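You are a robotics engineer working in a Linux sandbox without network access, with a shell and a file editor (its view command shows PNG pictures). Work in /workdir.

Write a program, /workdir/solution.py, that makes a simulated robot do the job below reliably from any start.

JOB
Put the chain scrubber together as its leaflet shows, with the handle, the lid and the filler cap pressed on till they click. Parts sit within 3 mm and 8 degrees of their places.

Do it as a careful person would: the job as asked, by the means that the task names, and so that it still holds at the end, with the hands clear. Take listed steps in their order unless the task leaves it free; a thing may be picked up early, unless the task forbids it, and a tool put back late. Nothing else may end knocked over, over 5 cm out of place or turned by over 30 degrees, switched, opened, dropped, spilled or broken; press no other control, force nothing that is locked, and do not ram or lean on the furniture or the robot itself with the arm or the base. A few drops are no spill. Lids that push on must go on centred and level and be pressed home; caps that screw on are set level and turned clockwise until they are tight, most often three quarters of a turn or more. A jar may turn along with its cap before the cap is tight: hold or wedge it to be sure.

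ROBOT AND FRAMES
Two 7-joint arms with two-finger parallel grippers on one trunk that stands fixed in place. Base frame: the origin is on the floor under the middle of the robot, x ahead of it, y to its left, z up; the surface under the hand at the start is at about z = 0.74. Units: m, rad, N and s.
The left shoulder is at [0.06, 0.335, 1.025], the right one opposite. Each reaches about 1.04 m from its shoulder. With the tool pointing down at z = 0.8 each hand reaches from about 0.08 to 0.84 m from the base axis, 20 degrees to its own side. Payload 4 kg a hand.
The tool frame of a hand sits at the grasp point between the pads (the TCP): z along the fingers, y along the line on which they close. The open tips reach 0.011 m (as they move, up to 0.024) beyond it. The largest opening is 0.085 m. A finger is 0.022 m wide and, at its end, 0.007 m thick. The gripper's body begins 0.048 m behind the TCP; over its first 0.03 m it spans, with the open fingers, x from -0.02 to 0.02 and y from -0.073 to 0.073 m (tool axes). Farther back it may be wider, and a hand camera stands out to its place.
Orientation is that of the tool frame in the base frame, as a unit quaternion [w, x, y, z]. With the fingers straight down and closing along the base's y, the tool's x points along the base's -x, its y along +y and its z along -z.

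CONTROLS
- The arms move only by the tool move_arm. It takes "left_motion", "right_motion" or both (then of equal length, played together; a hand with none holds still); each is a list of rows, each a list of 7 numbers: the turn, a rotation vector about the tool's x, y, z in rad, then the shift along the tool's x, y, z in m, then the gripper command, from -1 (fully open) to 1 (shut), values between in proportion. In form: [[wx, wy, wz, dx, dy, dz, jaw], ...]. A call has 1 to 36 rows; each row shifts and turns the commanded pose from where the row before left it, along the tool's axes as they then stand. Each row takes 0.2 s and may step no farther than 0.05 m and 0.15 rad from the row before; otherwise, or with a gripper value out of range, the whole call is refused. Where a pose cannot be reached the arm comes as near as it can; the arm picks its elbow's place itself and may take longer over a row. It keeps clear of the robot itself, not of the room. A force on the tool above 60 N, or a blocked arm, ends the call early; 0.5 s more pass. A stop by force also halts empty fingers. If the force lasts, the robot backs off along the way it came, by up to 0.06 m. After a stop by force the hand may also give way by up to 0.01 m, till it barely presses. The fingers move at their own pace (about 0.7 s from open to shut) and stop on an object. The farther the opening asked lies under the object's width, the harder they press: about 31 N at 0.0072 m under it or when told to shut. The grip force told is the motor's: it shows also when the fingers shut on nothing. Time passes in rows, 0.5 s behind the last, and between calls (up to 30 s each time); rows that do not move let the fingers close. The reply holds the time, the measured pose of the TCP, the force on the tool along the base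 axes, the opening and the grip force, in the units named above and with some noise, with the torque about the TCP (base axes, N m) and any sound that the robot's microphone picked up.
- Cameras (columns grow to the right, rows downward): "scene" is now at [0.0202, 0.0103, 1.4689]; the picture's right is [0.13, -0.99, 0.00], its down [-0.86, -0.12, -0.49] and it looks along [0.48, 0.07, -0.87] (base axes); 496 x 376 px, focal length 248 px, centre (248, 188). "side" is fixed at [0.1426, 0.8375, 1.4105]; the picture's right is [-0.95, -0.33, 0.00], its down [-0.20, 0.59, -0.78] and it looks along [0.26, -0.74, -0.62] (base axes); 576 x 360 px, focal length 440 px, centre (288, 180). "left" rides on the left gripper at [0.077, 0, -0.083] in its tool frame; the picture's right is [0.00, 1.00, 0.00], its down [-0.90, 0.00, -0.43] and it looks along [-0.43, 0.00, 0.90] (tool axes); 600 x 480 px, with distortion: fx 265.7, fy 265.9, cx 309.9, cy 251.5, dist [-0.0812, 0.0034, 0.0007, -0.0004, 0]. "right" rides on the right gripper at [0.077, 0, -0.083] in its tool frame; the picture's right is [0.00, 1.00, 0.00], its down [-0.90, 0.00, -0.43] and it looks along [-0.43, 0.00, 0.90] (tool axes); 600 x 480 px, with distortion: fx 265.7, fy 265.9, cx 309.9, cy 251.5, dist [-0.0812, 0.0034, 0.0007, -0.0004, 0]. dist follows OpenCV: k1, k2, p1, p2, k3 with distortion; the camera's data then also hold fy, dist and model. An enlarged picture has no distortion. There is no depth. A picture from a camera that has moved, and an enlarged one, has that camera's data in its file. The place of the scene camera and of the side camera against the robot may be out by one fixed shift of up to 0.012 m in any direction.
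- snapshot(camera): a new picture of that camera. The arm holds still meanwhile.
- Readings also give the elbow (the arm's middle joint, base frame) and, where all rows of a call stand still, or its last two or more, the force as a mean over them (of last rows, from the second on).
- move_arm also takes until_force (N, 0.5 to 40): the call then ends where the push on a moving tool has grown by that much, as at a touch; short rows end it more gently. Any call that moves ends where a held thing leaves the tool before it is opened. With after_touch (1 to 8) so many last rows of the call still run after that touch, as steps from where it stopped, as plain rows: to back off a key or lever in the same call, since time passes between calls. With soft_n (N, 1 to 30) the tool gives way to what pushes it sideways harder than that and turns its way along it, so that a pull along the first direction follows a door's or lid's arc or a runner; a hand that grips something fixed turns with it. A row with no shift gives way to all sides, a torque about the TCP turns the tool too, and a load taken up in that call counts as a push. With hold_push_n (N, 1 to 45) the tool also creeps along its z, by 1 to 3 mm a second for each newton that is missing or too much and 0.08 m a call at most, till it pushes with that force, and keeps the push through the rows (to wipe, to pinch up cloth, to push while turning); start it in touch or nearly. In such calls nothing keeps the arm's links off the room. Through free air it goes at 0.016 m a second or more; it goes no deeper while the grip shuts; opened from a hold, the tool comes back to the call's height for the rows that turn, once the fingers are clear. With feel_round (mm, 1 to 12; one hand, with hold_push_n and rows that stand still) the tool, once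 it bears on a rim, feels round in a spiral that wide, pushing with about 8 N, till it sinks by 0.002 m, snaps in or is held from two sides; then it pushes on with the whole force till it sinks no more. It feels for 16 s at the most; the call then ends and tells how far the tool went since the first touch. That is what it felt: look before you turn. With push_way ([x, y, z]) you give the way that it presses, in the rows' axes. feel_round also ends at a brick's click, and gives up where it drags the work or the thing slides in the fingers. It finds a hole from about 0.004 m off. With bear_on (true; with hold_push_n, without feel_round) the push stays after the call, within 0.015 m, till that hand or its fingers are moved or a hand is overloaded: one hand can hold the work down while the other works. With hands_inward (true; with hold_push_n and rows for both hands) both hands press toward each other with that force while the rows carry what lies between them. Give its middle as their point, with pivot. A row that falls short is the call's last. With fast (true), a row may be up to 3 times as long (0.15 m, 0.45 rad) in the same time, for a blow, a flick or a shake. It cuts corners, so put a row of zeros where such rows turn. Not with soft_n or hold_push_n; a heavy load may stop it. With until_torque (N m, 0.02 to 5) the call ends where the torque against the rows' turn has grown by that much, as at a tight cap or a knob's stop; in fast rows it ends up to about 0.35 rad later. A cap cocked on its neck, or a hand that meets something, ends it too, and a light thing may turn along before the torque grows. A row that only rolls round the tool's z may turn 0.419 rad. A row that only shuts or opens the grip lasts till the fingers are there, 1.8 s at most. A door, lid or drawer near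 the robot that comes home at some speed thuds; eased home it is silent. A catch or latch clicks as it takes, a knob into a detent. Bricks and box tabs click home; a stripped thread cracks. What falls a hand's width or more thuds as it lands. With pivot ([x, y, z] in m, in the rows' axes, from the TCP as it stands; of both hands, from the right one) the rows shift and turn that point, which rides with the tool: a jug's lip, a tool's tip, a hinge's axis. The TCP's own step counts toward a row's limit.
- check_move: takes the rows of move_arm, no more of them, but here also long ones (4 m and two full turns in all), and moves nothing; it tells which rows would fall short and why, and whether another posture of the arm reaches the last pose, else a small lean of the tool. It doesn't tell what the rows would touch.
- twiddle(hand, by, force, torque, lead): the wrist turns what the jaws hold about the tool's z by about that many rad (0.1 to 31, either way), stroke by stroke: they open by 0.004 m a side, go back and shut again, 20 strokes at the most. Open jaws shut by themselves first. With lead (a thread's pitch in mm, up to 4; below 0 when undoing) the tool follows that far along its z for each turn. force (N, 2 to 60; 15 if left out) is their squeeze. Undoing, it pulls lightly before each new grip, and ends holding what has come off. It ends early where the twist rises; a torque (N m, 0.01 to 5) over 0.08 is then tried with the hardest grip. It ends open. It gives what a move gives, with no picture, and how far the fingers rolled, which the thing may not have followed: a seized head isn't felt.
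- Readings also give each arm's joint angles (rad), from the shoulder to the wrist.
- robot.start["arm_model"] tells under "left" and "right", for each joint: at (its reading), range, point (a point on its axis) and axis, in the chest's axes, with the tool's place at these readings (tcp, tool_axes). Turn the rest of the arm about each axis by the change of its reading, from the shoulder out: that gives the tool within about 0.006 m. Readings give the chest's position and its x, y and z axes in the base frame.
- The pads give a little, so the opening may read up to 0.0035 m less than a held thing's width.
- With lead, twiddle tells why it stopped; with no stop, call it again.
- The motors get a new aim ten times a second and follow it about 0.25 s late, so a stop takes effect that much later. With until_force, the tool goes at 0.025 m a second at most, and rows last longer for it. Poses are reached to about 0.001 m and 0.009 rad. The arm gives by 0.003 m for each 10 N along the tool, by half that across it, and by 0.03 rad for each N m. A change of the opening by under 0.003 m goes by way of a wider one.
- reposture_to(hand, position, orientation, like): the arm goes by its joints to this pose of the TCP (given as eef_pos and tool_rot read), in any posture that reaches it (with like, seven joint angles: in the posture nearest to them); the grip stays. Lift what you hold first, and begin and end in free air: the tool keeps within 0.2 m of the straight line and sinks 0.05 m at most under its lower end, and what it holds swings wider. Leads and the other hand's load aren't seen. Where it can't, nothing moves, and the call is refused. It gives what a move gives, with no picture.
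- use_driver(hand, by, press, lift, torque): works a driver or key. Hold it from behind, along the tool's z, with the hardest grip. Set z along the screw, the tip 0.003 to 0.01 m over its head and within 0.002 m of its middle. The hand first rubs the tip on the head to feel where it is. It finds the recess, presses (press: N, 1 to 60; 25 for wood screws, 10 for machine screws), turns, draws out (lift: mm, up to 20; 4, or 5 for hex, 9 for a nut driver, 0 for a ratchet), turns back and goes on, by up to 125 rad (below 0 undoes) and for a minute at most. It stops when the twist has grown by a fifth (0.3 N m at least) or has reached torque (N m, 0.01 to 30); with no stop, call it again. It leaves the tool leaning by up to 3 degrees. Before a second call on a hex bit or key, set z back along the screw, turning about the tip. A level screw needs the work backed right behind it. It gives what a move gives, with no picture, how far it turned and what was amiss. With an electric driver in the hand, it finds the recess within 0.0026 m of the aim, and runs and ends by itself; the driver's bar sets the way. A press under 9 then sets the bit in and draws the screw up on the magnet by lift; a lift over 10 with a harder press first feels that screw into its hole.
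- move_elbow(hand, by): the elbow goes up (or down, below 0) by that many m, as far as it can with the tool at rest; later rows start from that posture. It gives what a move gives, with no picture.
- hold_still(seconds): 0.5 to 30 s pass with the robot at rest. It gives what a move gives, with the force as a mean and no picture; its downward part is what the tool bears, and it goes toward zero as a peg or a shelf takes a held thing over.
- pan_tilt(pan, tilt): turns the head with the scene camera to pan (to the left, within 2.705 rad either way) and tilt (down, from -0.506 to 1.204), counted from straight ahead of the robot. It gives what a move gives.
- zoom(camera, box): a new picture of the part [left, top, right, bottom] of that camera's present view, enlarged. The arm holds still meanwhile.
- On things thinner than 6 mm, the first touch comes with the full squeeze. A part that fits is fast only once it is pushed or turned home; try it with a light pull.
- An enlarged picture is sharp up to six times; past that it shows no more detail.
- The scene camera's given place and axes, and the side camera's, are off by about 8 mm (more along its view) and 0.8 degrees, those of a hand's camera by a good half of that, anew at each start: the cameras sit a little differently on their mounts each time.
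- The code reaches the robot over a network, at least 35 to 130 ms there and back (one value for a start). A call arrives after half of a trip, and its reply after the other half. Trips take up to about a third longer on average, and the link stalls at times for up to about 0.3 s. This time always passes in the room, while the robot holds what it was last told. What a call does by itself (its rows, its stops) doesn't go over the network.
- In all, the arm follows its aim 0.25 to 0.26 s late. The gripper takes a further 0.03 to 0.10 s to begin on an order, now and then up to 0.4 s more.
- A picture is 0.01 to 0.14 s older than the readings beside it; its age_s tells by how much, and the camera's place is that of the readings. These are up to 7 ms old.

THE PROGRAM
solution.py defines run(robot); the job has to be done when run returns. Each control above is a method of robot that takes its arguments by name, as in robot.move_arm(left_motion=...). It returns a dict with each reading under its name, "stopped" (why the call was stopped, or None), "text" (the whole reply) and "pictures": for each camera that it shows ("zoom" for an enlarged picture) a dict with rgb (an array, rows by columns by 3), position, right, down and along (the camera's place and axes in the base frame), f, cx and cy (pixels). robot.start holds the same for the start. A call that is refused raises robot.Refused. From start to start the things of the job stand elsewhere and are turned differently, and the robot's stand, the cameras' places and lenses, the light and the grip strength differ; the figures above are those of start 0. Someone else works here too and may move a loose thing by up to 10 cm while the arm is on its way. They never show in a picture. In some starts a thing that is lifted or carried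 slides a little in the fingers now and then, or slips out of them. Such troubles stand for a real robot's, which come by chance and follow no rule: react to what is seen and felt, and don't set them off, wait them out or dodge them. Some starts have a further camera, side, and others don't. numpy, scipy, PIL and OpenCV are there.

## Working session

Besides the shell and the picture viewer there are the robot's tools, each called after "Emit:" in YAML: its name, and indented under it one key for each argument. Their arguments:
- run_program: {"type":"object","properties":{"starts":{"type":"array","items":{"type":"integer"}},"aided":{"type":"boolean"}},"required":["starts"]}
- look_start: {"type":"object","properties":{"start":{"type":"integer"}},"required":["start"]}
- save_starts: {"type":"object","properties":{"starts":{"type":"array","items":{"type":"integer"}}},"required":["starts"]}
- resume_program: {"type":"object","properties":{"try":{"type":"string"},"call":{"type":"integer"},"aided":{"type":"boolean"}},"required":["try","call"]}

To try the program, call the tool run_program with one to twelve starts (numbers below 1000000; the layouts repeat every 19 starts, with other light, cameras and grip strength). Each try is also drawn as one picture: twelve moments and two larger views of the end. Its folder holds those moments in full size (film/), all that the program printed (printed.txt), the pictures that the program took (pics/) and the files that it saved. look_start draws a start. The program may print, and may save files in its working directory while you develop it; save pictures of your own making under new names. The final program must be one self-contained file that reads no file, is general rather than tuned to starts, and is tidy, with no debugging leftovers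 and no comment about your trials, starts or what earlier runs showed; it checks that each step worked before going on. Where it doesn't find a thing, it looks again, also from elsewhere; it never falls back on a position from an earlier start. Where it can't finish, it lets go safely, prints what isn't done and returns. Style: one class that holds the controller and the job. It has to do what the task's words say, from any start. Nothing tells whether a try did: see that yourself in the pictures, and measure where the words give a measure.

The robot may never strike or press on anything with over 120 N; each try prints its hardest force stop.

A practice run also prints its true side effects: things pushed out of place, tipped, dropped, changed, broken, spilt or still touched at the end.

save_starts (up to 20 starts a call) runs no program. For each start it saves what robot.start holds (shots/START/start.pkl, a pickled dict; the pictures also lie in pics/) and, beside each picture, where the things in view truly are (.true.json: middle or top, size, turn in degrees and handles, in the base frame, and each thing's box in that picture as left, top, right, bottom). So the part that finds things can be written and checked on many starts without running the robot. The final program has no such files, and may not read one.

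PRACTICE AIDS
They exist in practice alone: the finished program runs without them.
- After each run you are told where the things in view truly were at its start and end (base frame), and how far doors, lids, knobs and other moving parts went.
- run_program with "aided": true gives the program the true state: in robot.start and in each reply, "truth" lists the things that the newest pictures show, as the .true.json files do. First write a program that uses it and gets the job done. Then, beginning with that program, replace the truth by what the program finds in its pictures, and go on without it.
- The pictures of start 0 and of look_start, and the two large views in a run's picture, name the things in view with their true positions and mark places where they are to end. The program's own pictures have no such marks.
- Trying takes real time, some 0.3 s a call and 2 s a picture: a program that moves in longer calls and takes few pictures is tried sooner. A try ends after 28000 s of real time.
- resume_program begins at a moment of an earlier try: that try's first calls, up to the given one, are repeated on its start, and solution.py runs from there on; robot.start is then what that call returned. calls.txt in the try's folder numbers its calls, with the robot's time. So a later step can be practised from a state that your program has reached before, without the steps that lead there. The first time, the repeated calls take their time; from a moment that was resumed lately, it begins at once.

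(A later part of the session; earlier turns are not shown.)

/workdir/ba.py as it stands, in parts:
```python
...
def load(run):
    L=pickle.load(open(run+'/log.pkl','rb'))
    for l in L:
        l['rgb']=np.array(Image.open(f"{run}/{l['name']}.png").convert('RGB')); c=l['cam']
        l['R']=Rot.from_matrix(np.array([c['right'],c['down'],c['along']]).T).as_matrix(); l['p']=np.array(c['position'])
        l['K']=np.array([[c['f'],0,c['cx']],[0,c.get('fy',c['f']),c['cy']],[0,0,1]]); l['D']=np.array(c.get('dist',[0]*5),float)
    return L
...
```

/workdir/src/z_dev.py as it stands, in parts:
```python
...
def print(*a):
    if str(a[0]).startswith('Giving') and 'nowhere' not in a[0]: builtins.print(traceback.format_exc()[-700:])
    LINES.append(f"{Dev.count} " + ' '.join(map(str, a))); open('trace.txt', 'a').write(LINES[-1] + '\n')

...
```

Emit:
run_program:
  starts: [103,114,115,118,120,121,123,125,127,128,129,130]

```text
start 103: the program ran to its end; ended at 524 s after 329 calls; force stops 0; side effects: none; picture: runs/025_start103/film.png
truly, at the start (base frame, m): scrubber body middle [0.303, 0.125, 0.766], turned 170.0 degrees; brush wheel middle [0.396, 0.412, 0.765], turned -92.0 degrees; brush wheel middle [0.394, 0.344, 0.765], turned -92.0 degrees; guide roller middle [0.392, 0.286, 0.765], turned -92.0 degrees; side brush middle [0.308, 0.516, 0.75], turned -94.0 degrees; side brush middle [0.247, 0.375, 0.75], turned -43.0 degrees; wiper pad middle [0.316, 0.225, 0.754], turned -94.0 degrees; swarf magnet middle [0.372, 0.207, 0.751], turned -89.0 degrees; scrubber handle middle [0.43, -0.155, 0.76], turned 60.0 degrees; scrubber lid middle [0.313, -0.023, 0.751], turned -61.0 degrees; filler cap middle [0.348, -0.187, 0.748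], turned 44.0 degrees; leaflet middle [0.538, 0.175, 0.873], turned -90.0 degrees; leaflet middle [0.543, 0.82, 0.873], turned -90.0 degrees; scrap tray middle [0.333, 0.615, 0.754], turned -90.0 degrees; new gear middle [0.383, 0.705, 0.746], turned -90.0 degrees; brush stand middle [0.394, 0.353, 0.754], turned -92.0 degrees
truly, at the end (base frame, m): scrubber body middle [0.304, 0.127, 0.766], turned 170.0 degrees; brush wheel middle [0.27, 0.136, 0.771], turned 170.0 degrees; brush wheel middle [0.307, 0.129, 0.771], turned 169.0 degrees; guide roller middle [0.243, 0.14, 0.778], turned 170.0 degrees; side brush middle [0.34, 0.133, 0.776], turned -157.0 degrees; side brush middle [0.337, 0.114, 0.776], turned -73.0 degrees; wiper pad middle [0.363, 0.118, 0.776], turned 169.0 degrees; swarf magnet middle [0.298, 0.098, 0.755], turned 170.0 degrees; scrubber handle middle [0.318, 0.205, 0.773], turned 170.0 degrees; scrubber lid middle [0.304, 0.13, 0.798], turned -10.0 degrees; filler cap middle [0.304, 0.13, 0.812], turned 65.0 degrees; scrap tray middle [0.333, 0.615, 0.754], turned -90.0 degrees; new gear middle [0.383, 0.705, 0.746], turned -90.0 degrees; leaflet middle [0.543, 0.82, 0.873], turned -90.0 degrees; brush stand middle [0.394, 0.353, 0.754], turned -92.0 degrees

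start 114: the program ran to its end; ended at 421 s after 253 calls; force stops 0; side effects: none; picture: runs/025_start114/film.png
truly, at the start (base frame, m): scrubber body middle [0.356, 0.031, 0.766], turned 180.0 degrees; brush wheel middle [0.436, 0.357, 0.765], turned -94.0 degrees; brush wheel middle [0.431, 0.29, 0.765], turned -94.0 degrees; guide roller middle [0.428, 0.232, 0.765], turned -94.0 degrees; side brush middle [0.402, 0.467, 0.75], turned 173.0 degrees; side brush middle [0.445, 0.107, 0.75], turned -120.0 degrees; wiper pad middle [0.397, 0.175, 0.754], turned 22.0 degrees; swarf magnet middle [0.322, 0.39, 0.751], turned -164.0 degrees; scrubber handle middle [0.321, -0.236, 0.76], turned -143.0 degrees; scrubber lid middle [0.383, -0.108, 0.751], turned 27.0 degrees; filler cap middle [0.447, 0.151, 0.748], turned 0.0 degrees; brush stand middle [0.432, 0.298, 0.754], turned -94.0 degrees; leaflet middle [0.597, 0.118, 0.873], turned -89.0 degrees; scrap tray middle [0.383, 0.565, 0.754], turned -90.0 degrees
truly, at the end (base frame, m): scrubber body middle [0.356, 0.031, 0.766], turned -180.0 degrees; brush wheel middle [0.436, 0.357, 0.765], turned -94.0 degrees; brush wheel middle [0.431, 0.29, 0.765], turned -94.0 degrees; guide roller middle [0.428, 0.232, 0.765], turned -94.0 degrees; side brush middle [0.402, 0.467, 0.75], turned 173.0 degrees; side brush middle [0.445, 0.107, 0.75], turned -120.0 degrees; wiper pad middle [0.414, 0.032, 0.787], turned 0.0 degrees; swarf magnet middle [0.322, 0.39, 0.751], turned -164.0 degrees; scrubber handle middle [0.321, -0.236, 0.76], turned -143.0 degrees; scrubber lid middle [0.383, -0.108, 0.751], turned 27.0 degrees; filler cap middle [0.447, 0.151, 0.748], turned 0.0 degrees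; scrap tray middle [0.383, 0.565, 0.754], turned -90.0 degrees; new gear middle [0.433, 0.655, 0.746], turned -90.0 degrees; leaflet middle [0.594, 0.77, 0.873], turned -90.0 degrees; brush stand middle [0.432, 0.298, 0.754], turned -94.0 degrees
102 Trouble: the pad does not go home.
139 Trouble: the pad does not go home.
176 Trouble: the pad does not go home.
213 Trouble: the pad does not go home.
250 Trouble: the pad does not go home.
253 Not done: pad, brush, brush, wheel, wheel, roller, magnet, handle, lid, cap.

start 115: the program ran to its end; ended at 590 s after 360 calls; force stops 0; side effects: none; picture: runs/025_start115/film.png
truly, at the start (base frame, m): scrubber body middle [0.402, -0.041, 0.766], turned 7.0 degrees; brush wheel middle [0.493, 0.279, 0.765], turned -89.0 degrees; brush wheel middle [0.495, 0.211, 0.765], turned -89.0 degrees; guide roller middle [0.496, 0.153, 0.765], turned -89.0 degrees; side brush middle [0.35, 0.298, 0.75], turned 120.0 degrees; side brush middle [0.369, 0.155, 0.75], turned -141.0 degrees; wiper pad middle [0.437, 0.404, 0.754], turned -147.0 degrees; swarf magnet middle [0.408, 0.132, 0.751], turned -92.0 degrees; scrubber handle middle [0.423, -0.224, 0.76], turned -108.0 degrees; scrubber lid middle [0.59, -0.211, 0.751], turned 160.0 degrees; filler cap middle [0.436, 0.255, 0.748], turned 99.0 degrees; scrap tray middle [0.433, 0.515, 0.754], turned -90.0 degrees; new gear middle [0.483, 0.605, 0.746], turned -90.0 degrees; leaflet middle [0.643, 0.72, 0.873], turned -90.0 degrees; leaflet middle [0.642, 0.089, 0.873], turned -88.0 degrees; brush stand middle [0.494, 0.22, 0.754], turned -89.0 degrees
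truly, at the end (base frame, m): scrubber body middle [0.402, -0.039, 0.766], turned 6.0 degrees; brush wheel middle [0.399, -0.042, 0.771], turned -174.0 degrees; brush wheel middle [0.437, -0.037, 0.771], turned -174.0 degrees; guide roller middle [0.464, -0.035, 0.778], turned -174.0 degrees; side brush middle [0.368, -0.054, 0.776], turned 78.0 degrees; side brush middle [0.367, -0.035, 0.776], turned -173.0 degrees; wiper pad middle [0.342, -0.049, 0.776], turned -173.0 degrees; swarf magnet middle [0.399, -0.009, 0.755], turned -174.0 degrees; scrubber handle middle [0.41, -0.117, 0.773], turned 6.0 degrees; scrubber lid middle [0.402, -0.041, 0.798], turned -174.0 degrees; filler cap middle [0.402, -0.041, 0.812], turned 75.0 degrees; new gear middle [0.483, 0.605, 0.746], turned -90.0 degrees; scrap tray middle [0.433, 0.515, 0.754], turned -90.0 degrees; leaflet middle [0.643, 0.72, 0.873], turned -90.0 degrees
220 Trouble: the left hand did not arrive (stopped in row 11 (left hand): the held thing left the tool; the commanded pose is now

start 118: the program ran to its end; ended at 542 s after 331 calls; force stops 0; side effects: none; picture: runs/025_start118/film.png
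truly, at the start (base frame, m): scrubber body middle [0.47, 0.11, 0.766], turned -94.0 degrees; brush wheel middle [0.446, 0.394, 0.765], turned -101.0 degrees; brush wheel middle [0.433, 0.327, 0.765], turned -101.0 degrees; guide roller middle [0.422, 0.27, 0.765], turned -101.0 degrees; side brush middle [0.389, 0.134, 0.75], turned 129.0 degrees; side brush middle [0.352, 0.462, 0.75], turned 82.0 degrees; wiper pad middle [0.348, 0.512, 0.754], turned -83.0 degrees; swarf magnet middle [0.333, 0.355, 0.751], turned 25.0 degrees; scrubber handle middle [0.399, -0.091, 0.76], turned -21.0 degrees; scrubber lid middle [0.478, -0.069, 0.751], turned -95.0 degrees; filler cap middle [0.385, 0.054, 0.748], turned -140.0 degrees; scrap tray middle [0.433, 0.565, 0.754], turned -90.0 degrees; leaflet middle [0.639, 0.165, 0.873], turned -87.0 degrees; new gear middle [0.483, 0.655, 0.746], turned -90.0 degrees; brush stand middle [0.435, 0.336, 0.754], turned -101.0 degrees; leaflet middle [0.644, 0.77, 0.873], turned -90.0 degrees
truly, at the end (base frame, m): scrubber body middle [0.463, 0.114, 0.766], turned -95.0 degrees; brush wheel middle [0.457, 0.08, 0.771], turned -96.0 degrees; brush wheel middle [0.461, 0.117, 0.771], turned -96.0 degrees; guide roller middle [0.454, 0.053, 0.778], turned -95.0 degrees; side brush middle [0.454, 0.15, 0.776], turned 129.0 degrees; side brush middle [0.473, 0.148, 0.776], turned 35.0 degrees; wiper pad middle [0.467, 0.174, 0.776], turned -95.0 degrees; swarf magnet middle [0.493, 0.112, 0.755], turned 85.0 degrees; scrubber handle middle [0.384, 0.122, 0.773], turned -95.0 degrees; scrubber lid middle [0.46, 0.115, 0.798], turned -95.0 degrees; filler cap middle [0.46, 0.115, 0.812], turned -146.0 degrees; scrap tray middle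 [0.433, 0.565, 0.754], turned -90.0 degrees; new gear middle [0.483, 0.655, 0.746], turned -90.0 degrees; leaflet middle [0.644, 0.77, 0.873], turned -90.0 degrees; brush stand middle [0.434, 0.336, 0.754], turned -100.0 degrees

start 120: the program ran to its end; ended at 579 s after 343 calls; force stops 0; side effects: none; picture: runs/025_start120/film.png
truly, at the start (base frame, m): scrubber body middle [0.36, 0.131, 0.766], turned -92.0 degrees; brush wheel middle [0.37, 0.371, 0.765], turned -83.0 degrees; brush wheel middle [0.379, 0.304, 0.765], turned -83.0 degrees; guide roller middle [0.386, 0.246, 0.765], turned -83.0 degrees; side brush middle [0.443, 0.436, 0.75], turned 132.0 degrees; side brush middle [0.352, -0.015, 0.75], turned 118.0 degrees; wiper pad middle [0.295, 0.334, 0.754], turned -115.0 degrees; swarf magnet middle [0.303, 0.417, 0.751], turned -87.0 degrees; scrubber handle middle [0.258, -0.127, 0.76], turned 125.0 degrees; scrubber lid middle [0.416, -0.138, 0.751], turned -6.0 degrees; filler cap middle [0.31, 0.001, 0.748], turned 85.0 degrees; scrap tray middle [0.333, 0.615, 0.754], turned -90.0 degrees; new gear middle [0.383, 0.705, 0.746], turned -90.0 degrees; leaflet middle [0.544, 0.15, 0.873], turned -90.0 degrees; leaflet middle [0.544, 0.82, 0.873], turned -90.0 degrees; brush stand middle [0.378, 0.312, 0.754], turned -83.0 degrees
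truly, at the end (base frame, m): scrubber body middle [0.366, 0.133, 0.766], turned -91.0 degrees; brush wheel middle [0.362, 0.098, 0.771], turned -92.0 degrees; brush wheel middle [0.363, 0.136, 0.771], turned -91.0 degrees; guide roller middle [0.362, 0.071, 0.778], turned 88.0 degrees; side brush middle [0.374, 0.167, 0.776], turned 106.0 degrees; side brush middle [0.354, 0.168, 0.776], turned 140.0 degrees; wiper pad middle [0.365, 0.193, 0.776], turned -91.0 degrees; swarf magnet middle [0.396, 0.132, 0.755], turned -91.0 degrees; scrubber handle middle [0.287, 0.135, 0.773], turned -91.0 degrees; scrubber lid middle [0.363, 0.133, 0.799], turned 89.0 degrees; filler cap middle [0.363, 0.133, 0.813], turned 83.0 degrees; scrap tray middle [0.333, 0.615, 0.754], turned -90.0 degrees; new gear middle [0.383, 0.705, 0.746], turned -90.0 degrees; leaflet middle [0.544, 0.82, 0.873], turned -90.0 degrees; brush stand middle [0.378, 0.312, 0.754], turned -83.0 degrees

start 121: the program ran to its end; ended at 551 s after 339 calls; force stops 0; side effects: none; picture: runs/025_start121/film.png
truly, at the start (base frame, m): scrubber body middle [0.323, 0.015, 0.766], turned -160.0 degrees; brush wheel middle [0.315, 0.344, 0.765], turned -73.0 degrees; brush wheel middle [0.334, 0.279, 0.765], turned -73.0 degrees; guide roller middle [0.351, 0.224, 0.765], turned -73.0 degrees; side brush middle [0.286, 0.128, 0.75], turned 41.0 degrees; side brush middle [0.281, -0.133, 0.75], turned -154.0 degrees; wiper pad middle [0.41, 0.478, 0.754], turned 36.0 degrees; swarf magnet middle [0.449, 0.348, 0.751], turned 114.0 degrees; scrubber handle middle [0.419, -0.311, 0.76], turned -123.0 degrees; scrubber lid middle [0.312, -0.213, 0.751], turned -165.0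 degrees; filler cap middle [0.352, -0.106, 0.748], turned 103.0 degrees; leaflet middle [0.538, 0.008, 0.873], turned -88.0 degrees; brush stand middle [0.332, 0.287, 0.754], turned -73.0 degrees; scrap tray middle [0.333, 0.515, 0.754], turned -90.0 degrees; new gear middle [0.383, 0.605, 0.746], turned -90.0 degrees; leaflet middle [0.543, 0.72, 0.873], turned -90.0 degrees
truly, at the end (base frame, m): scrubber body middle [0.327, 0.019, 0.766], turned -159.0 degrees; brush wheel middle [0.294, 0.009, 0.771], turned -159.0 degrees; brush wheel middle [0.329, 0.022, 0.771], turned -160.0 degrees; guide roller middle [0.269, -0.001, 0.778], turned -159.0 degrees; side brush middle [0.363, 0.025, 0.776], turned 31.0 degrees; side brush middle [0.356, 0.043, 0.776], turned -136.0 degrees; wiper pad middle [0.382, 0.042, 0.776], turned 21.0 degrees; swarf magnet middle [0.339, -0.008, 0.755], turned 21.0 degrees; scrubber handle middle [0.299, 0.093, 0.773], turned -159.0 degrees; scrubber lid middle [0.327, 0.022, 0.798], turned -159.0 degrees; filler cap middle [0.327, 0.022, 0.812], turned 126.0 degrees; new gear middle [0.383, 0.605, 0.746], turned -90.0 degrees; leaflet middle [0.543, 0.72, 0.873], turned -90.0 degrees; scrap tray middle [0.333, 0.515, 0.754], turned -90.0 degrees

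start 123: the program ran to its end; ended at 636 s after 358 calls; force stops 0; side effects: none; picture: runs/025_start123/film.png
truly, at the start (base frame, m): scrubber body middle [0.362, 0.066, 0.766], turned 66.0 degrees; brush wheel middle [0.395, 0.372, 0.765], turned -97.0 degrees; brush wheel middle [0.387, 0.304, 0.765], turned -97.0 degrees; guide roller middle [0.379, 0.247, 0.765], turned -97.0 degrees; side brush middle [0.455, 0.088, 0.75], turned 149.0 degrees; side brush middle [0.523, 0.426, 0.75], turned 102.0 degrees; wiper pad middle [0.473, 0.372, 0.754], turned 83.0 degrees; swarf magnet middle [0.617, 0.376, 0.751], turned -97.0 degrees; scrubber handle middle [0.405, -0.131, 0.76], turned -62.0 degrees; scrubber lid middle [0.37, -0.217, 0.751], turned -10.0 degrees; filler cap middle [0.527, -0.173, 0.748], turned 137.0 degrees; leaflet middle [0.588, 0.101, 0.873], turned -92.0 degrees; brush stand middle [0.388, 0.313, 0.754], turned -97.0 degrees; scrap tray middle [0.383, 0.565, 0.754], turned -90.0 degrees; new gear middle [0.433, 0.655, 0.746], turned -90.0 degrees
truly, at the end (base frame, m): scrubber body middle [0.359, 0.066, 0.766], turned 67.0 degrees; brush wheel middle [0.375, 0.097, 0.771], turned -113.0 degrees; brush wheel middle [0.36, 0.062, 0.771], turned -114.0 degrees; guide roller middle [0.386, 0.122, 0.778], turned -114.0 degrees; side brush middle [0.357, 0.029, 0.776], turned 156.0 degrees; side brush middle [0.339, 0.037, 0.776], turned 50.0 degrees; wiper pad middle [0.338, 0.01, 0.776], turned 67.0 degrees; swarf magnet middle [0.332, 0.077, 0.755], turned -114.0 degrees; scrubber handle middle [0.432, 0.035, 0.773], turned 67.0 degrees; scrubber lid middle [0.362, 0.065, 0.798], turned 67.0 degrees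; filler cap middle [0.362, 0.065, 0.812], turned 174.0 degrees; scrap tray middle [0.383, 0.565, 0.754], turned -90.0 degrees; new gear middle [0.433, 0.655, 0.746], turned -90.0 degrees; leaflet middle [0.593, 0.77, 0.873], turned -90.0 degrees; brush stand middle [0.385, 0.313, 0.754], turned -96.0 degrees
214 rearrange magnet

start 125: the program ran to its end; ended at 546 s after 341 calls; force stops 0; side effects: none; picture: runs/025_start125/film.png
truly, at the start (base frame, m): scrubber body middle [0.425, 0.096, 0.766], turned -164.0 degrees; brush wheel middle [0.449, 0.338, 0.765], turned -114.0 degrees; brush wheel middle [0.422, 0.276, 0.765], turned -114.0 degrees; guide roller middle [0.398, 0.223, 0.765], turned -114.0 degrees; side brush middle [0.366, -0.024, 0.75], turned -78.0 degrees; side brush middle [0.503, 0.01, 0.75], turned 160.0 degrees; wiper pad middle [0.323, 0.252, 0.754], turned 111.0 degrees; swarf magnet middle [0.547, 0.349, 0.751], turned 104.0 degrees; scrubber handle middle [0.354, -0.125, 0.76], turned -161.0 degrees; scrubber lid middle [0.462, -0.137, 0.751], turned -64.0 degrees; filler cap middle [0.522, -0.266, 0.748], turned -141.0 degrees; leaflet middle [0.643, 0.099, 0.873], turned -93.0 degrees; brush stand middle [0.425, 0.283, 0.754], turned -114.0 degrees
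truly, at the end (base frame, m): scrubber body middle [0.424, 0.097, 0.766], turned -164.0 degrees; brush wheel middle [0.39, 0.09, 0.771], turned -164.0 degrees; brush wheel middle [0.426, 0.101, 0.771], turned -166.0 degrees; guide roller middle [0.363, 0.083, 0.778], turned -164.0 degrees; side brush middle [0.46, 0.1, 0.776], turned -69.0 degrees; side brush middle [0.454, 0.119, 0.776], turned 180.0 degrees; wiper pad middle [0.481, 0.115, 0.776], turned 16.0 degrees; swarf magnet middle [0.432, 0.069, 0.755], turned 16.0 degrees; scrubber handle middle [0.402, 0.173, 0.773], turned -164.0 degrees; scrubber lid middle [0.423, 0.1, 0.799], turned 16.0 degrees; filler cap middle [0.423, 0.1, 0.813], turned -94.0 degrees; scrap tray middle [0.433, 0.565, 0.754], turned -90.0 degrees; new gear middle [0.483, 0.655, 0.746], turned -90.0 degrees; leaflet middle [0.644, 0.77, 0.873], turned -90.0 degrees

start 127: the program ran to its end; ended at 820 s after 453 calls; force stops 0; side effects: none; picture: runs/025_start127/film.png
truly, at the start (base frame, m): scrubber body middle [0.427, 0.116, 0.766], turned -99.0 degrees; brush wheel middle [0.444, 0.354, 0.765], turned -92.0 degrees; brush wheel middle [0.443, 0.286, 0.765], turned -92.0 degrees; guide roller middle [0.441, 0.228, 0.765], turned -92.0 degrees; side brush middle [0.572, 0.378, 0.75], turned 174.0 degrees; side brush middle [0.341, 0.054, 0.75], turned -115.0 degrees; wiper pad middle [0.418, 0.414, 0.754], turned 13.0 degrees; swarf magnet middle [0.344, 0.375, 0.751], turned 42.0 degrees; scrubber handle middle [0.419, -0.251, 0.76], turned -94.0 degrees; scrubber lid middle [0.412, -0.086, 0.751], turned -47.0 degrees; filler cap middle [0.337, -0.2, 0.748], turned -43.0 degrees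; leaflet middle [0.596, 0.099, 0.873], turned -90.0 degrees; brush stand middle [0.443, 0.295, 0.754], turned -92.0 degrees; scrap tray middle [0.383, 0.565, 0.754], turned -90.0 degrees; new gear middle [0.433, 0.655, 0.746], turned -90.0 degrees
truly, at the end (base frame, m): scrubber body middle [0.426, 0.117, 0.766], turned -98.0 degrees; brush wheel middle [0.424, 0.121, 0.771], turned -98.0 degrees; brush wheel middle [0.419, 0.082, 0.771], turned -98.0 degrees; guide roller middle [0.415, 0.056, 0.778], turned 82.0 degrees; side brush middle [0.418, 0.154, 0.776], turned 131.0 degrees; side brush middle [0.438, 0.151, 0.776], turned -78.0 degrees; wiper pad middle [0.433, 0.176, 0.776], turned -98.0 degrees; swarf magnet middle [0.456, 0.113, 0.755], turned -98.0 degrees; scrubber handle middle [0.348, 0.128, 0.773], turned -98.0 degrees; scrubber lid middle [0.424, 0.117, 0.798], turned -98.0 degrees; filler cap middle [0.424, 0.117, 0.812], turned -21.0 degrees; scrap tray middle [0.383, 0.565, 0.754], turned -90.0 degrees; new gear middle [0.433, 0.655, 0.746], turned -90.0 degrees; leaflet middle [0.593, 0.77, 0.873], turned -90.0 degrees
181 rearrange roller
190 Trouble: the roller is not in the fingers.
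281 Trouble: the right hand did not arrive (stopped in row 12 (right hand): the held thing left the tool; the commanded pose is no
297 rearrange handle on its back
305 Trouble: the fingers met something on their way to the handle on its back.
321 rearrange handle on its back
344 rearrange handle on its end

start 128: the program ran to its end; ended at 540 s after 329 calls; force stops 0; side effects: none; picture: runs/025_start128/film.png
truly, at the start (base frame, m): scrubber body middle [0.395, 0.005, 0.766], turned -18.0 degrees; brush wheel middle [0.413, 0.274, 0.765], turned -113.0 degrees; brush wheel middle [0.386, 0.211, 0.765], turned -113.0 degrees; guide roller middle [0.363, 0.158, 0.765], turned -113.0 degrees; side brush middle [0.383, -0.121, 0.75], turned -72.0 degrees; side brush middle [0.544, 0.326, 0.75], turned 160.0 degrees; wiper pad middle [0.43, 0.371, 0.754], turned -176.0 degrees; swarf magnet middle [0.498, 0.354, 0.751], turned -101.0 degrees; scrubber handle middle [0.366, -0.297, 0.76], turned 113.0 degrees; scrubber lid middle [0.388, -0.197, 0.751], turned 162.0 degrees; filler cap middle [0.359, 0.09, 0.748], turned 93.0 degrees; leaflet middle [0.594, 0.05, 0.873], turned -90.0 degrees; brush stand middle [0.389, 0.219, 0.754], turned -113.0 degrees; scrap tray middle [0.383, 0.515, 0.754], turned -90.0 degrees; new gear middle [0.433, 0.605, 0.746], turned -90.0 degrees
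truly, at the end (base frame, m): scrubber body middle [0.394, 0.009, 0.766], turned -17.0 degrees; brush wheel middle [0.426, -0.004, 0.771], turned 162.0 degrees; brush wheel middle [0.39, 0.007, 0.771], turned 163.0 degrees; guide roller middle [0.452, -0.012, 0.778], turned 164.0 degrees; side brush middle [0.362, 0.026, 0.776], turned -66.0 degrees; side brush middle [0.357, 0.007, 0.776], turned 121.0 degrees; wiper pad middle [0.336, 0.024, 0.776], turned 163.0 degrees; swarf magnet middle [0.402, 0.038, 0.755], turned 164.0 degrees; scrubber handle middle [0.371, -0.067, 0.773], turned -16.0 degrees; scrubber lid middle [0.393, 0.006, 0.799], turned 163.0 degrees; filler cap middle [0.393, 0.006, 0.813], turned 80.0 degrees; new gear middle [0.433, 0.605, 0.746], turned -90.0 degrees; scrap tray middle [0.383, 0.515, 0.754], turned -90.0 degrees; leaflet middle [0.594, 0.72, 0.873], turned -90.0 degrees

start 129: the program ran to its end; ended at 702 s after 376 calls; force stops 0; side effects: none; picture: runs/025_start129/film.png
truly, at the start (base frame, m): scrubber body middle [0.36, 0.103, 0.766], turned 65.0 degrees; brush wheel middle [0.442, 0.376, 0.765], turned -87.0 degrees; brush wheel middle [0.446, 0.308, 0.765], turned -87.0 degrees; guide roller middle [0.449, 0.25, 0.765], turned -87.0 degrees; side brush middle [0.337, 0.314, 0.75], turned 44.0 degrees; side brush middle [0.342, 0.477, 0.75], turned -22.0 degrees; wiper pad middle [0.374, 0.371, 0.754], turned -61.0 degrees; swarf magnet middle [0.389, 0.424, 0.751], turned 4.0 degrees; scrubber handle middle [0.306, -0.136, 0.76], turned -177.0 degrees; scrubber lid middle [0.443, -0.097, 0.751], turned -76.0 degrees; filler cap middle [0.351, -0.04, 0.748], turned -68.0 degrees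; leaflet middle [0.6, 0.055, 0.873], turned -90.0 degrees; brush stand middle [0.445, 0.316, 0.754], turned -87.0 degrees; scrap tray middle [0.383, 0.565, 0.754], turned -90.0 degrees; new gear middle [0.433, 0.655, 0.746], turned -90.0 degrees; leaflet middle [0.593, 0.77, 0.873], turned -90.0 degrees
truly, at the end (base frame, m): scrubber body middle [0.422, 0.12, 0.766], turned 68.0 degrees; brush wheel middle [0.424, 0.116, 0.771], turned -113.0 degrees; brush wheel middle [0.437, 0.151, 0.771], turned -112.0 degrees; guide roller middle [0.448, 0.176, 0.778], turned -112.0 degrees; side brush middle [0.403, 0.09, 0.776], turned 28.0 degrees; side brush middle [0.421, 0.083, 0.776], turned -65.0 degrees; wiper pad middle [0.401, 0.063, 0.776], turned -112.0 degrees; swarf magnet middle [0.394, 0.131, 0.755], turned 68.0 degrees; scrubber handle middle [0.502, 0.088, 0.79], turned 66.0 degrees; scrubber lid middle [0.443, -0.097, 0.751], turned -76.0 degrees; filler cap middle [0.351, -0.04, 0.748], turned -68.0 degrees; scrap tray middle [0.383, 0.565, 0.754], turned -90.0 degrees; new gear middle [0.433, 0.655, 0.746], turned -90.0 degrees; leaflet middle [0.593, 0.77, 0.873], turned -90.0 degrees; brush stand middle [0.445, 0.316, 0.754], turned -87.0 degrees
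19 Trouble: the body was lost from sight.
286 Trouble: the body is not where it was.
300 Trouble: the handle is not in its seat.
373 Giving up: the handle is nowhere to be seen.
376 Not done: handle, lid, cap.

start 130: the program ran to its end; ended at 431 s after 268 calls; force stops 0; side effects: none; picture: runs/025_start130/film.png
truly, at the start (base frame, m): scrubber body middle [0.403, -0.039, 0.766], turned 169.0 degrees; brush wheel middle [0.488, 0.317, 0.765], turned -90.0 degrees; brush wheel middle [0.488, 0.249, 0.765], turned -90.0 degrees; guide roller middle [0.488, 0.191, 0.765], turned -90.0 degrees; side brush middle [0.426, 0.069, 0.75], turned 85.0 degrees; side brush middle [0.34, 0.411, 0.75], turned 42.0 degrees; wiper pad middle [0.592, 0.344, 0.754], turned -98.0 degrees; swarf magnet middle [0.443, 0.371, 0.751], turned -64.0 degrees; scrubber handle middle [0.644, -0.261, 0.76], turned 142.0 degrees; scrubber lid middle [0.426, -0.257, 0.751], turned 162.0 degrees; filler cap middle [0.498, 0.088, 0.748], turned 154.0 degrees; leaflet middle [0.636, 0.059, 0.873], turned -87.0 degrees; brush stand middle [0.488, 0.257, 0.754], turned -90.0 degrees
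truly, at the end (base frame, m): scrubber body middle [0.391, -0.122, 0.766], turned 175.0 degrees; brush wheel middle [0.488, 0.317, 0.765], turned -90.0 degrees; brush wheel middle [0.488, 0.249, 0.765], turned -90.0 degrees; guide roller middle [0.488, 0.191, 0.765], turned -90.0 degrees; side brush middle [0.426, 0.069, 0.75], turned 85.0 degrees; side brush middle [0.34, 0.411, 0.75], turned 42.0 degrees; wiper pad middle [0.45, -0.126, 0.787], turned 175.0 degrees; swarf magnet middle [0.443, 0.371, 0.751], turned -64.0 degrees; scrubber handle middle [0.644, -0.261, 0.76], turned 142.0 degrees; scrubber lid middle [0.426, -0.257, 0.751], turned 162.0 degrees; filler cap middle [0.498, 0.088, 0.748], turned 154.0 degrees; new gear middle [0.483, 0.605, 0.746], turned -90.0 degrees; scrap tray middle [0.433, 0.515, 0.754], turned -90.0 degrees; leaflet middle [0.643, 0.72, 0.873], turned -90.0 degrees
17 Trouble: the body was lost from sight.
117 Trouble: the pad does not go home.
154 Trouble: the pad does not go home.
191 Trouble: the pad does not go home.
228 Trouble: the pad does not go home.
265 Trouble: the pad does not go home.
268 Not done: pad, brush, brush, wheel, wheel, roller, magnet, handle, lid, cap.
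```

```bash
cd /workdir; for s in 114 130; do echo == $s; awk '$1<90' runs/025_start$s/trace.txt | cut -c1-200 | grep -v stock | head -48; done
```

```text
== 114
5 REPOSTURE left [-1.255, 0.333, -0.637, 1.548, 0.202, 1.33, -0.183]
7 REPOSTURE right [-0.255, 0.305, 0.74, 1.592, -0.213, 1.328, 0.239]
16 sight body q0.76 d[ 0.  -2.1  0. ] 
17 calib body q1.00 d[ 0.2 -1.2  4.2] q0.78 d[ 0.1 -1.3  4.2] 
19 calib body q0.99 d[ 0.9 -0.3  0.2] q0.93 d[ 0.9 -0.3  0.2] 
21 calib body q0.99 d[ 0.3 -0.6  0.1] q0.89 d[ 0.4 -0.6  0.1] 
23 calib body q0.99 d[ 0.9 -0.4  0.3] q0.80 d[ 0.9 -0.4  0.4] 
25 calib body q0.99 d[ 0.2 -0.3 -0.1] q0.84 d[ 0.2 -0.3 -0.1] 
27 REPOSTURE left [-0.199, 0.311, 0.815, 1.599, -0.23, 1.333, 0.257]
29 sight body q0.83 d[0.2 2.3 0. ] 
30 calib body q1.00 d[ 0.9 -0.3 -4.1] q0.74 d[ 0.9 -0.2 -4.2] 
32 calib body q0.99 d[ 0.9 -3.6  0.2] q0.82 d[ 0.9 -3.6  0.1] 
34 calib body q0.88 d[-0.   0.7  0.1] q0.64 d[-2.   0.1 -2.3] 
36 calib body q0.99 d[ 0.4 -0.3  0.1] q0.80 d[ 0.4 -0.5  0.1] 
38 calib body q0.92 d[-0.  -0.4 -0.2] q0.71 d[ 0.2 -0.6  0.1] 
40 REPOSTURE right [-0.309, 0.291, 0.646, 1.592, -0.18, 1.316, 0.192]
47 plan pad 2.3 left 0.00 [0.395 0.175] -> pad
49 measure pad q0.99 d[1.4 0.1 0. ] 
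51 measure pad q1.00 d[ 0.1 -0.3  0. ] 
56   gripped d [ 0.4  1.  -0.4] F [-0.1, 0.1, -0.6] gap 0.0209 q3,6,7 [-0.393, 0.499, 0.281] (0.75) t 103.2
58 held pad q1.00 d[0.  0.1 0. ] 
60 measure body q0.95 d[0.2 0.2 0. ] 
61 held pad q1.00 d[-0.1  0.  -0. ] 
65   lowered True d [ 0.8 -0.3 30. ] F [0.6, 0.0, 0.9] gap 0.0209 q3,6,7 [-0.585, 0.843, 0.436] (0.86) t 114.1
66 FEEL  0.0, 0.0], [0.0, 1.0, 0.0], [0.0, 0.0, 1.0]] head pan, tilt: [0.248, 1.049] stopped in row 3 (left hand): it sank and bears again, or is held from two sides; the commanded pose is now the mea
66 STOP stopped in row 3 (left hand): it sank and bears again, or is held from two sides; the commanded pose is now the measured one
66   felt d [-1.9 -0.4 15.4] F [-0.6, 0.2, 0.5] gap 0.0209 q3,6,7 [-0.562, 0.796, 0.41] (0.86) t 119.0
70 measure body q0.92 d[ 0.2 -0.3  0. ] 
73   pressed pad False d [ 0.5 -0.  12.2] F [-0.1, 0.3, 1.1] gap 0.0002 q3,6,7 [-0.571, 0.84, 0.445] (0.87) t 128.7
76 measure body q0.92 d[-0.2  0.1  0. ] 
80   pressed pad False d [ 0.5 -0.3 12.3] F [1.0, -0.6, 1.0] gap 0.0 q3,6,7 [-0.564, 0.836, 0.45] (0.87) t 138.9
83 measure body q0.92 d[0.1 0.1 0. ] 
87   pressed pad False d [ 0.9 -0.9 11.9] F [0.4, -1.0, 0.8] gap 0.0003 q3,6,7 [-0.555, 0.831, 0.456] (0.87) t 149.1
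== 130
14 sight body q0.72 d[ 2.4 10.8  0. ] 
15 calib body q0.99 d[-1.   2.5  5.6] q0.73 d[-1.   2.6  5.5] 
17 calib body q0.05 d[2.4 8.  1.2] q0.04 d[2.5 7.9 1.2] 
17 Trouble: the body was lost from sight.
21 REPOSTURE left [-1.347, 0.347, -0.757, 1.548, 0.241, 1.342, -0.22]
31 sight body q0.72 d[-3.5 11.   0. ] 
32 calib body q0.95 d[ 0.1 -1.8  5.2] q0.75 d[ 0.  -1.5  5.3] 
34 calib body q0.96 d[ 3.1 -3.5  0. ] q0.87 d[ 3.1 -3.5  0.1] 
36 calib body q1.00 d[ 0.3 -0.8 -0. ] q0.89 d[ 0.3 -0.8  0. ] 
38 calib body q0.96 d[ 0.9 -1.1  0.5] q0.80 d[ 1.1 -0.7  0.5] 
40 calib body q0.99 d[ 0.4 -0.4  0.3] q0.84 d[ 0.4 -0.4  0.3] 
42 REPOSTURE left [-0.297, 0.293, 0.675, 1.588, -0.185, 1.326, 0.215]
44 sight body q0.87 d[-1.4  2.1  0. ] 
45 calib body q0.96 d[-0.2 -0.7 -2.7] q0.73 d[-0.1 -0.4 -2.8] 
47 calib body q0.99 d[ 3.8 -0.4  0. ] q0.84 d[ 3.8 -0.5 -0. ] 
49 calib body q0.99 d[-0.2  0.3  0.2] q0.73 d[-0.3  0.3  0.2] 
51 calib body q0.99 d[-0.   0.2 -0. ] q0.83 d[0.1 0.2 0. ] 
53 calib body q0.90 d[-0.1  0.2  0. ] q0.87 d[-0.   0.2  0. ] 
55 REPOSTURE right [-0.312, 0.286, 0.644, 1.588, -0.176, 1.326, 0.194]
62 plan pad 11.7 left 0.00 [0.593 0.347] -> pad
64 measure pad q1.00 d[-1. -3.  0.] 
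66 measure pad q1.00 d[ 0.1 -0.2  0. ] 
71   gripped d [-0.4 -0.9 -0.1] F [0.7, 1.0, -0.6] gap 0.0209 q3,6,7 [-0.218, 0.806, -0.016] (0.15) t 117.5
73 held pad q1.00 d[ 0.   0.1 -0. ] 
75 measure body q0.95 d[-0.2  0.   0. ] 
76 held pad q1.00 d[ 0.   0.  -3.3] 
80   lowered True d [ 1.1 -0.6 29.9] F [0.1, 0.4, 0.5] gap 0.0209 q3,6,7 [-0.604, 1.155, 0.49] (0.82) t 130.8
81 FEEL  
81 STOP stopped in row 3 (left hand): it sank and bears again, or is held from two sides; the commanded pose is now the measured one
81   felt d [-1.8  1.6 13.6] F [0.1, 0.5, 1.1] gap 0.0209 q3,6,7 [-0.59, 1.133, 0.485] (0.81) t 136.6
85 measure body q0.90 d[0.4 0.6 0. ] 
88   pressed pad False d [ 0.2  0.  12.4] F [0.1, 0.7, 0.8] gap 0.0 q3,6,7 [-0.579, 1.134, 0.489] (0.81) t 146.2
```

```bash
cd /workdir; awk '$1<50 || ($1>255 && $1<302)' runs/025_start129/trace.txt | cut -c1-220
```

```text
5 REPOSTURE left [-0.265, 0.304, 0.721, 1.581, -0.202, 1.339, 0.23]
7 REPOSTURE right [-0.119, 0.351, 0.951, 1.59, -0.29, 1.354, 0.321]
16 sight body q0.70 d[  0.2 -12.2   0. ] 
17 calib body q0.98 d[ 1.4 -1.1 -4.7] q0.83 d[ 1.1 -1.2 -4.5] 
19 calib body q0.05 d[9.3 3.9 4.7] q0.00 d[1.  0.4 0. ] 
19 Trouble: the body was lost from sight.
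32 sight body q0.67 d[  0.6 -12.4   0. ] 
33 calib body q1.00 d[ 1.1 -0.9 -4.8] q0.83 d[ 1.  -1.  -4.7] 
35 calib body q0.89 d[2.3 4.4 0.4] q0.60 d[ 2.3  4.6 -0.1] 
37 calib body q0.94 d[ 0.5 -0.6  0.1] q0.80 d[ 0.6 -0.5 -0. ] 
39 calib body q0.91 d[0.9 0.2 0. ] q0.77 d[0.9 0.2 0. ] 
41 calib body q0.98 d[0.5 0.  0. ] q0.94 d[0.5 0.1 0.1] 
43 REPOSTURE left [-0.243, 0.305, 0.752, 1.593, -0.215, 1.332, 0.239]
45 sight body q0.70 d[ 0.1 -2.   0. ] 
46 calib body q1.00 d[-0.4  1.9  5.1] q0.90 d[-0.4  1.9  5.2] 
48 calib body q0.95 d[0.7 0.1 0. ] q0.90 d[0.7 0.1 0.1] 
257 inspect handle q0.89 d[-0.1  1.4 -0. ] 
257   next [(0.81, 'handle')]
257 plan handle 2.2 right 0.00 [ 0.306 -0.136] -> handle
259 REPOSTURE left [-0.033, 0.387, 1.093, 1.59, -0.346, 1.381, 0.38]
261 measure handle q1.00 d[-0.4 -0.3  0. ] 
263 measure handle q1.00 d[0.1 0.4 0. ] 
268   gripped d [ 0.  -0.2 -0.4] F [-0.4, -0.6, 0.2] gap 0.0199 q3,6,7 [0.044, 0.311, -2.009] (-2.09) t 420.1
270 held handle q0.99 d[-0.1 -0.1  0. ] 
273 measure body q0.96 d[ 0.  -0.2  0. ] 
274 held handle q1.00 d[-0.  -0.1 -0. ] 
278   lowered True d [ 1.1 -1.  10.5] F [-1.8, -0.6, 0.6] gap 0.0199 q3,6,7 [-0.639, 1.112, 1.592] (1.96) t 439.5
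279 FEEL  
279 STOP stopped in row 3 (right hand): it sank and bears again, or is held from two sides; the commanded pose is now the measured one
279   felt d [-0.8 -0.6  2.1] F [0.1, -0.8, 0.6] gap 0.0199 q3,6,7 [-0.62, 1.086, 1.559] (1.92) t 442.6
284 measure body q0.10 d[-0.8  0.7  0. ] 
286 sight body 
286 Trouble: the body is not where it was.
291 measure body q0.03 d[-0.9 -2.1  0. ] 
293 sight body q0.54 d[-16.9   7.5   0. ] 
295 measure body q0.96 d[ 0.3 -0.1  0. ] 
299   pressed handle False d [ 1.3 -1.1 -4.1] F [-0.7, -0.4, -0.2] gap 0.0001 q3,6,7 [-0.379, 0.756, -0.433] (-0.14) t 476.7
300 Trouble: the handle is not in its seat.
```

```bash
cd /workdir; cat sv.py | head -20; python3 sv.py 4 0.55 025s129:17,19,273,284,286,291,293,295; sed -n 276,292p runs/025_start129/calls.txt; python3 - <<'EOF'
import pickle,numpy as np
L=pickle.load(open('/workdir/runs/025_start129/log.pkl','rb'))
for l in L:
    n=int(l['name'][:3])
    if 'body' in l['name'] and (n<36 or n>235): print(l['name'], l['T'][:3,3].round(4))
EOF
```

```text
# sv.py ncols scale run:name ... : draws guess (red) and fit (green)
exec(open('/workdir/dev.py').read())
ims=[]; cache={}
for a in sys.argv[3:]:
    r,ns=a.split(':'); L=cache.setdefault(r,loadrun('/workdir/runs/'+r.replace('s','_start')))
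    for n in ns.split(','):
        l=[l for k,l in L.items() if k.startswith(n.zfill(3))][0]; v=getview(l); im=bright(v,0.7)
        if l.kind!='stock':
            draw(v,KINDS[l.kind].shape,l.guess,l.hidden,im,(255,0,0)); draw(v,KINDS[l.kind].shape,l.T,l.hidden,im)
        cv2.putText(im,r+' '+l.name,(5,20),0,0.6,(255,0,255),2); ims.append(im)
tile(ims,int(sys.argv[1]),'/workdir/v/a.png',float(sys.argv[2]))
276 435.4 s move_arm
277 436.8 s move_arm
278 439.5 s move_arm
279 442.6 s move_arm
280 444.8 s move_arm
281 446.2 s move_arm
282 447.4 s move_arm
283 449.2 s move_arm
284 449.2 s zoom
285 451.3 s move_arm
286 451.4 s zoom
287 452.4 s move_arm
288 453.6 s move_arm
289 460.2 s move_arm
290 464.4 s move_arm
291 464.5 s zoom
292 466.9 s move_arm
016_sight_body [0.3635 0.0979 0.74  ]
017_calib_body [0.3649 0.0968 0.7353]
019_calib_body [0.3719 0.1009 0.7447]
032_sight_body [0.4447 0.1094 0.74  ]
033_calib_body [0.4458 0.1085 0.7352]
035_calib_body [0.447  0.1127 0.7404]
237_measure_body [0.4416 0.1116 0.74  ]
246_measure_body [0.4412 0.1116 0.74  ]
273_measure_body [0.4412 0.1114 0.74  ]
284_measure_body [0.4403 0.1121 0.74  ]
286_sight_body [0.4412 0.1114 0.74  ]
291_measure_body [0.4402 0.1093 0.74  ]
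293_sight_body [0.4243 0.1189 0.74  ]
295_measure_body [0.4246 0.1188 0.74  ]
```

View /workdir/v/a.png

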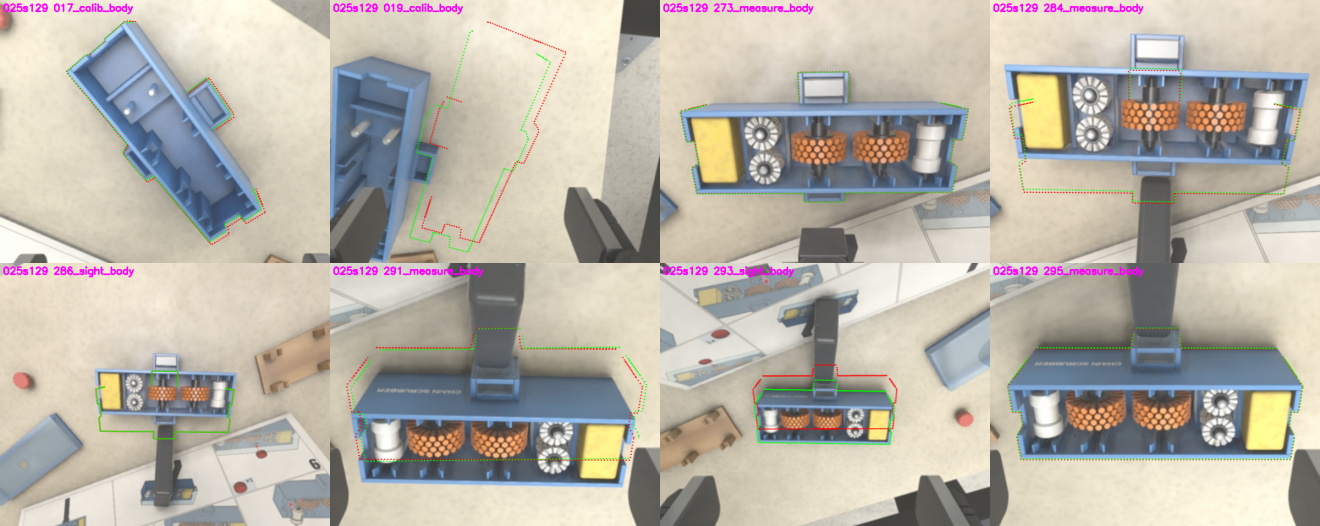

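```bash
cd /workdir
awk '$1>212 && $1<245' runs/025_start115/trace.txt | cut -c1-170; echo; awk '($1>176 && $1<222) || ($1>274 && $1<365)' runs/025_start127/trace.txt | grep -v "REPOST\|measure body" | cut -c1-170
```

```text
217   gripped d [-0.5  1.2  0.4] F [-0.7, 0.3, 0.2] gap 0.0241 q3,6,7 [-0.077, 0.464, -0.593] (-0.51) t 341.2
219 held magnet q1.00 d[-0.  -0.1 -0.1] 
220 HEARD thud
220 STOP stopped in row 11 (left hand): the held thing left the tool; the commanded pose is now the measured one
220 SHORT [ 0.4  0.5 -0.1  2.   0.1  0.6 -0.6] -> [ 0.5  0.5 -0.3  1.7  0.2  0.9  0. ] [ 0.4  -0.    0.86] [ 0.  0. -1.] 0.50 0.87 0.68 
220 Trouble: the left hand did not arrive (stopped in row 11 (left hand): the held thing left the tool; the commanded pose is now the measured one).
230 stock body 0.87 ; magnet 0.93 ; handle 0.90 ; lid 0.93 ; cap 0.72 ; stand 0.72 ; tray 0.74 ;
236 inspect magnet q0.92 d[ 0.8 -0.8 -0.4] 
236   next [(0.74, 'magnet on its end')]
236 plan magnet 0.3 left 0.00 [0.408 0.097] -> magnet
238 measure magnet q0.70 d[-0.   0.2  0. ] 
240 measure magnet q0.77 d[-0.5 -0.2  0. ] 

180   pressed wheel False d [ 1.1  0.3 -0.8] F [-0.7, 0.4, 1.3] gap 0.0002 q3,6,7 [-0.012, 0.663, -2.049] (-2.05) t 274.9
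181 plan roller 114.0 left 0.00 [0.44  0.229] -> roller
181 rearrange roller
181 plan roller 50.2 left 0.00 [0.44  0.229] -> roller
183 measure roller q0.79 d[0.9 0.  0. ] 
185 measure roller q0.89 d[ 0. -0.  0.] 
190   gripped d [-0.2  0.2 -1. ] F [-0.4, 0.9, 0.8] gap 0.0439 q3,6,7 [-0.623, 0.646, 0.689] (1.32) t 293.7
190 Trouble: the roller is not in the fingers.
200 stock body 0.64 ; roller 0.57 ; magnet 0.78 ; handle 0.89 ; lid 0.93 ; cap 0.69 ; stand 0.67 ; tray 0.71 ;
206 inspect roller astray q0.75 d[-10.3  -5.4  18.5] 
206   next [(0.75, 'roller')]
206 plan roller astray 67.0 left 0.23 [0.441 0.229] -> roller
209 measure roller astray q0.76 d[-0.4 -0.1  0. ] 
211 measure roller astray q0.94 d[ 0.1 -0.  -0. ] 
216   gripped d [ 0.7  0.3 -0.1] F [-0.6, 0.3, 0.4] gap 0.0161 q3,6,7 [-0.983, 1.131, 2.248] (2.98) t 343.3
218 held roller q0.94 d[-0.1 -0.2  0.4] 
221 held roller q0.88 d[ 0.  -0.1 -0.5] 
278   gripped d [0.1 0.7 0.9] F [-0.3, -0.5, 1.1] gap 0.0199 q3,6,7 [-0.164, 0.541, -0.435] (-0.27) t 457.9
280 held handle q1.00 d[-0.   0.3  0. ] 
281 STOP stopped in row 12 (right hand): the held thing left the tool; the commanded pose is now the measured one
281 SHORT [ 0.   0.5 -0.2  1.9  0.1  0.7 -0.4] -> [ 0.6  0.6 -0.2  1.6  0.1  1.  -1. ] [0.38 0.12 0.88] [ 0. -0. -1.] 0.58 1.08 -1.09 
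281 Trouble: the right hand did not arrive (stopped in row 12 (right hand): the held thing left the tool; the commanded pose is now the measured one).
291 stock body 0.64 ; handle 0.60 ; lid 0.93 ; cap 0.71 ; stand 0.74 ; tray 0.71 ;
297 inspect handle on its back q0.79 d[0.  1.6 0. ] 
297   next [(0.69, 'handle on its back')]
297 rearrange handle on its back
297 plan handle on its back 142.2 left 0.61 [ 0.479 -0.046] -> handle on its end
300 measure handle on its back q0.93 d[ 0.3 -0.1  0. ] 
302 measure handle on its back q0.95 d[-0.  -0.1  0. ] 
305 Trouble: the fingers met something on their way to the handle on its back.
315 stock body 0.64 ; handle 0.61 ; lid 0.93 ; cap 0.70 ; stand 0.74 ; tray 0.71 ;
321 inspect handle on its back q0.85 d[ 0.2  1.6 -0.3] 
321   next [(0.75, 'handle on its back')]
321 rearrange handle on its back
321 plan handle on its back 146.2 right 0.61 [ 0.479 -0.046] -> handle on its end
324 measure handle on its back q0.99 d[ 0.1 -0.   0. ] 
326 measure handle on its back q0.98 d[ 0.  -0.1  0. ] 
331   gripped d [ 1.2 -1.  -0.3] F [-0.1, 0.0, 0.6] gap 0.0197 q3,6,7 [-0.021, 1.408, -2.539] (-2.53) t 590.5
333 held handle on its end q0.91 d[ 0.3  0.1 -0.5] 
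344 inspect handle on its end q0.94 d[ 0.7 -1.6 -0.1] 
344   next [(0.45, 'handle on its end')]
344 rearrange handle on its end
344 plan handle on its end 14.0 right -0.80 [ 0.374 -0.146] -> handle
346 measure handle on its end q0.87 d[-0.1 -1.4  0. ] 
348 measure handle on its end q0.75 d[0.1 0.6 0. ] 
353   gripped d [ 0.4 -1.2  0. ] F [-0.8, 0.2, 0.8] gap 0.0203 q3,6,7 [-0.457, 1.66, 0.105] (0.35) t 646.5
355 held handle q0.90 d[-0.4  0.   0.4] 
```

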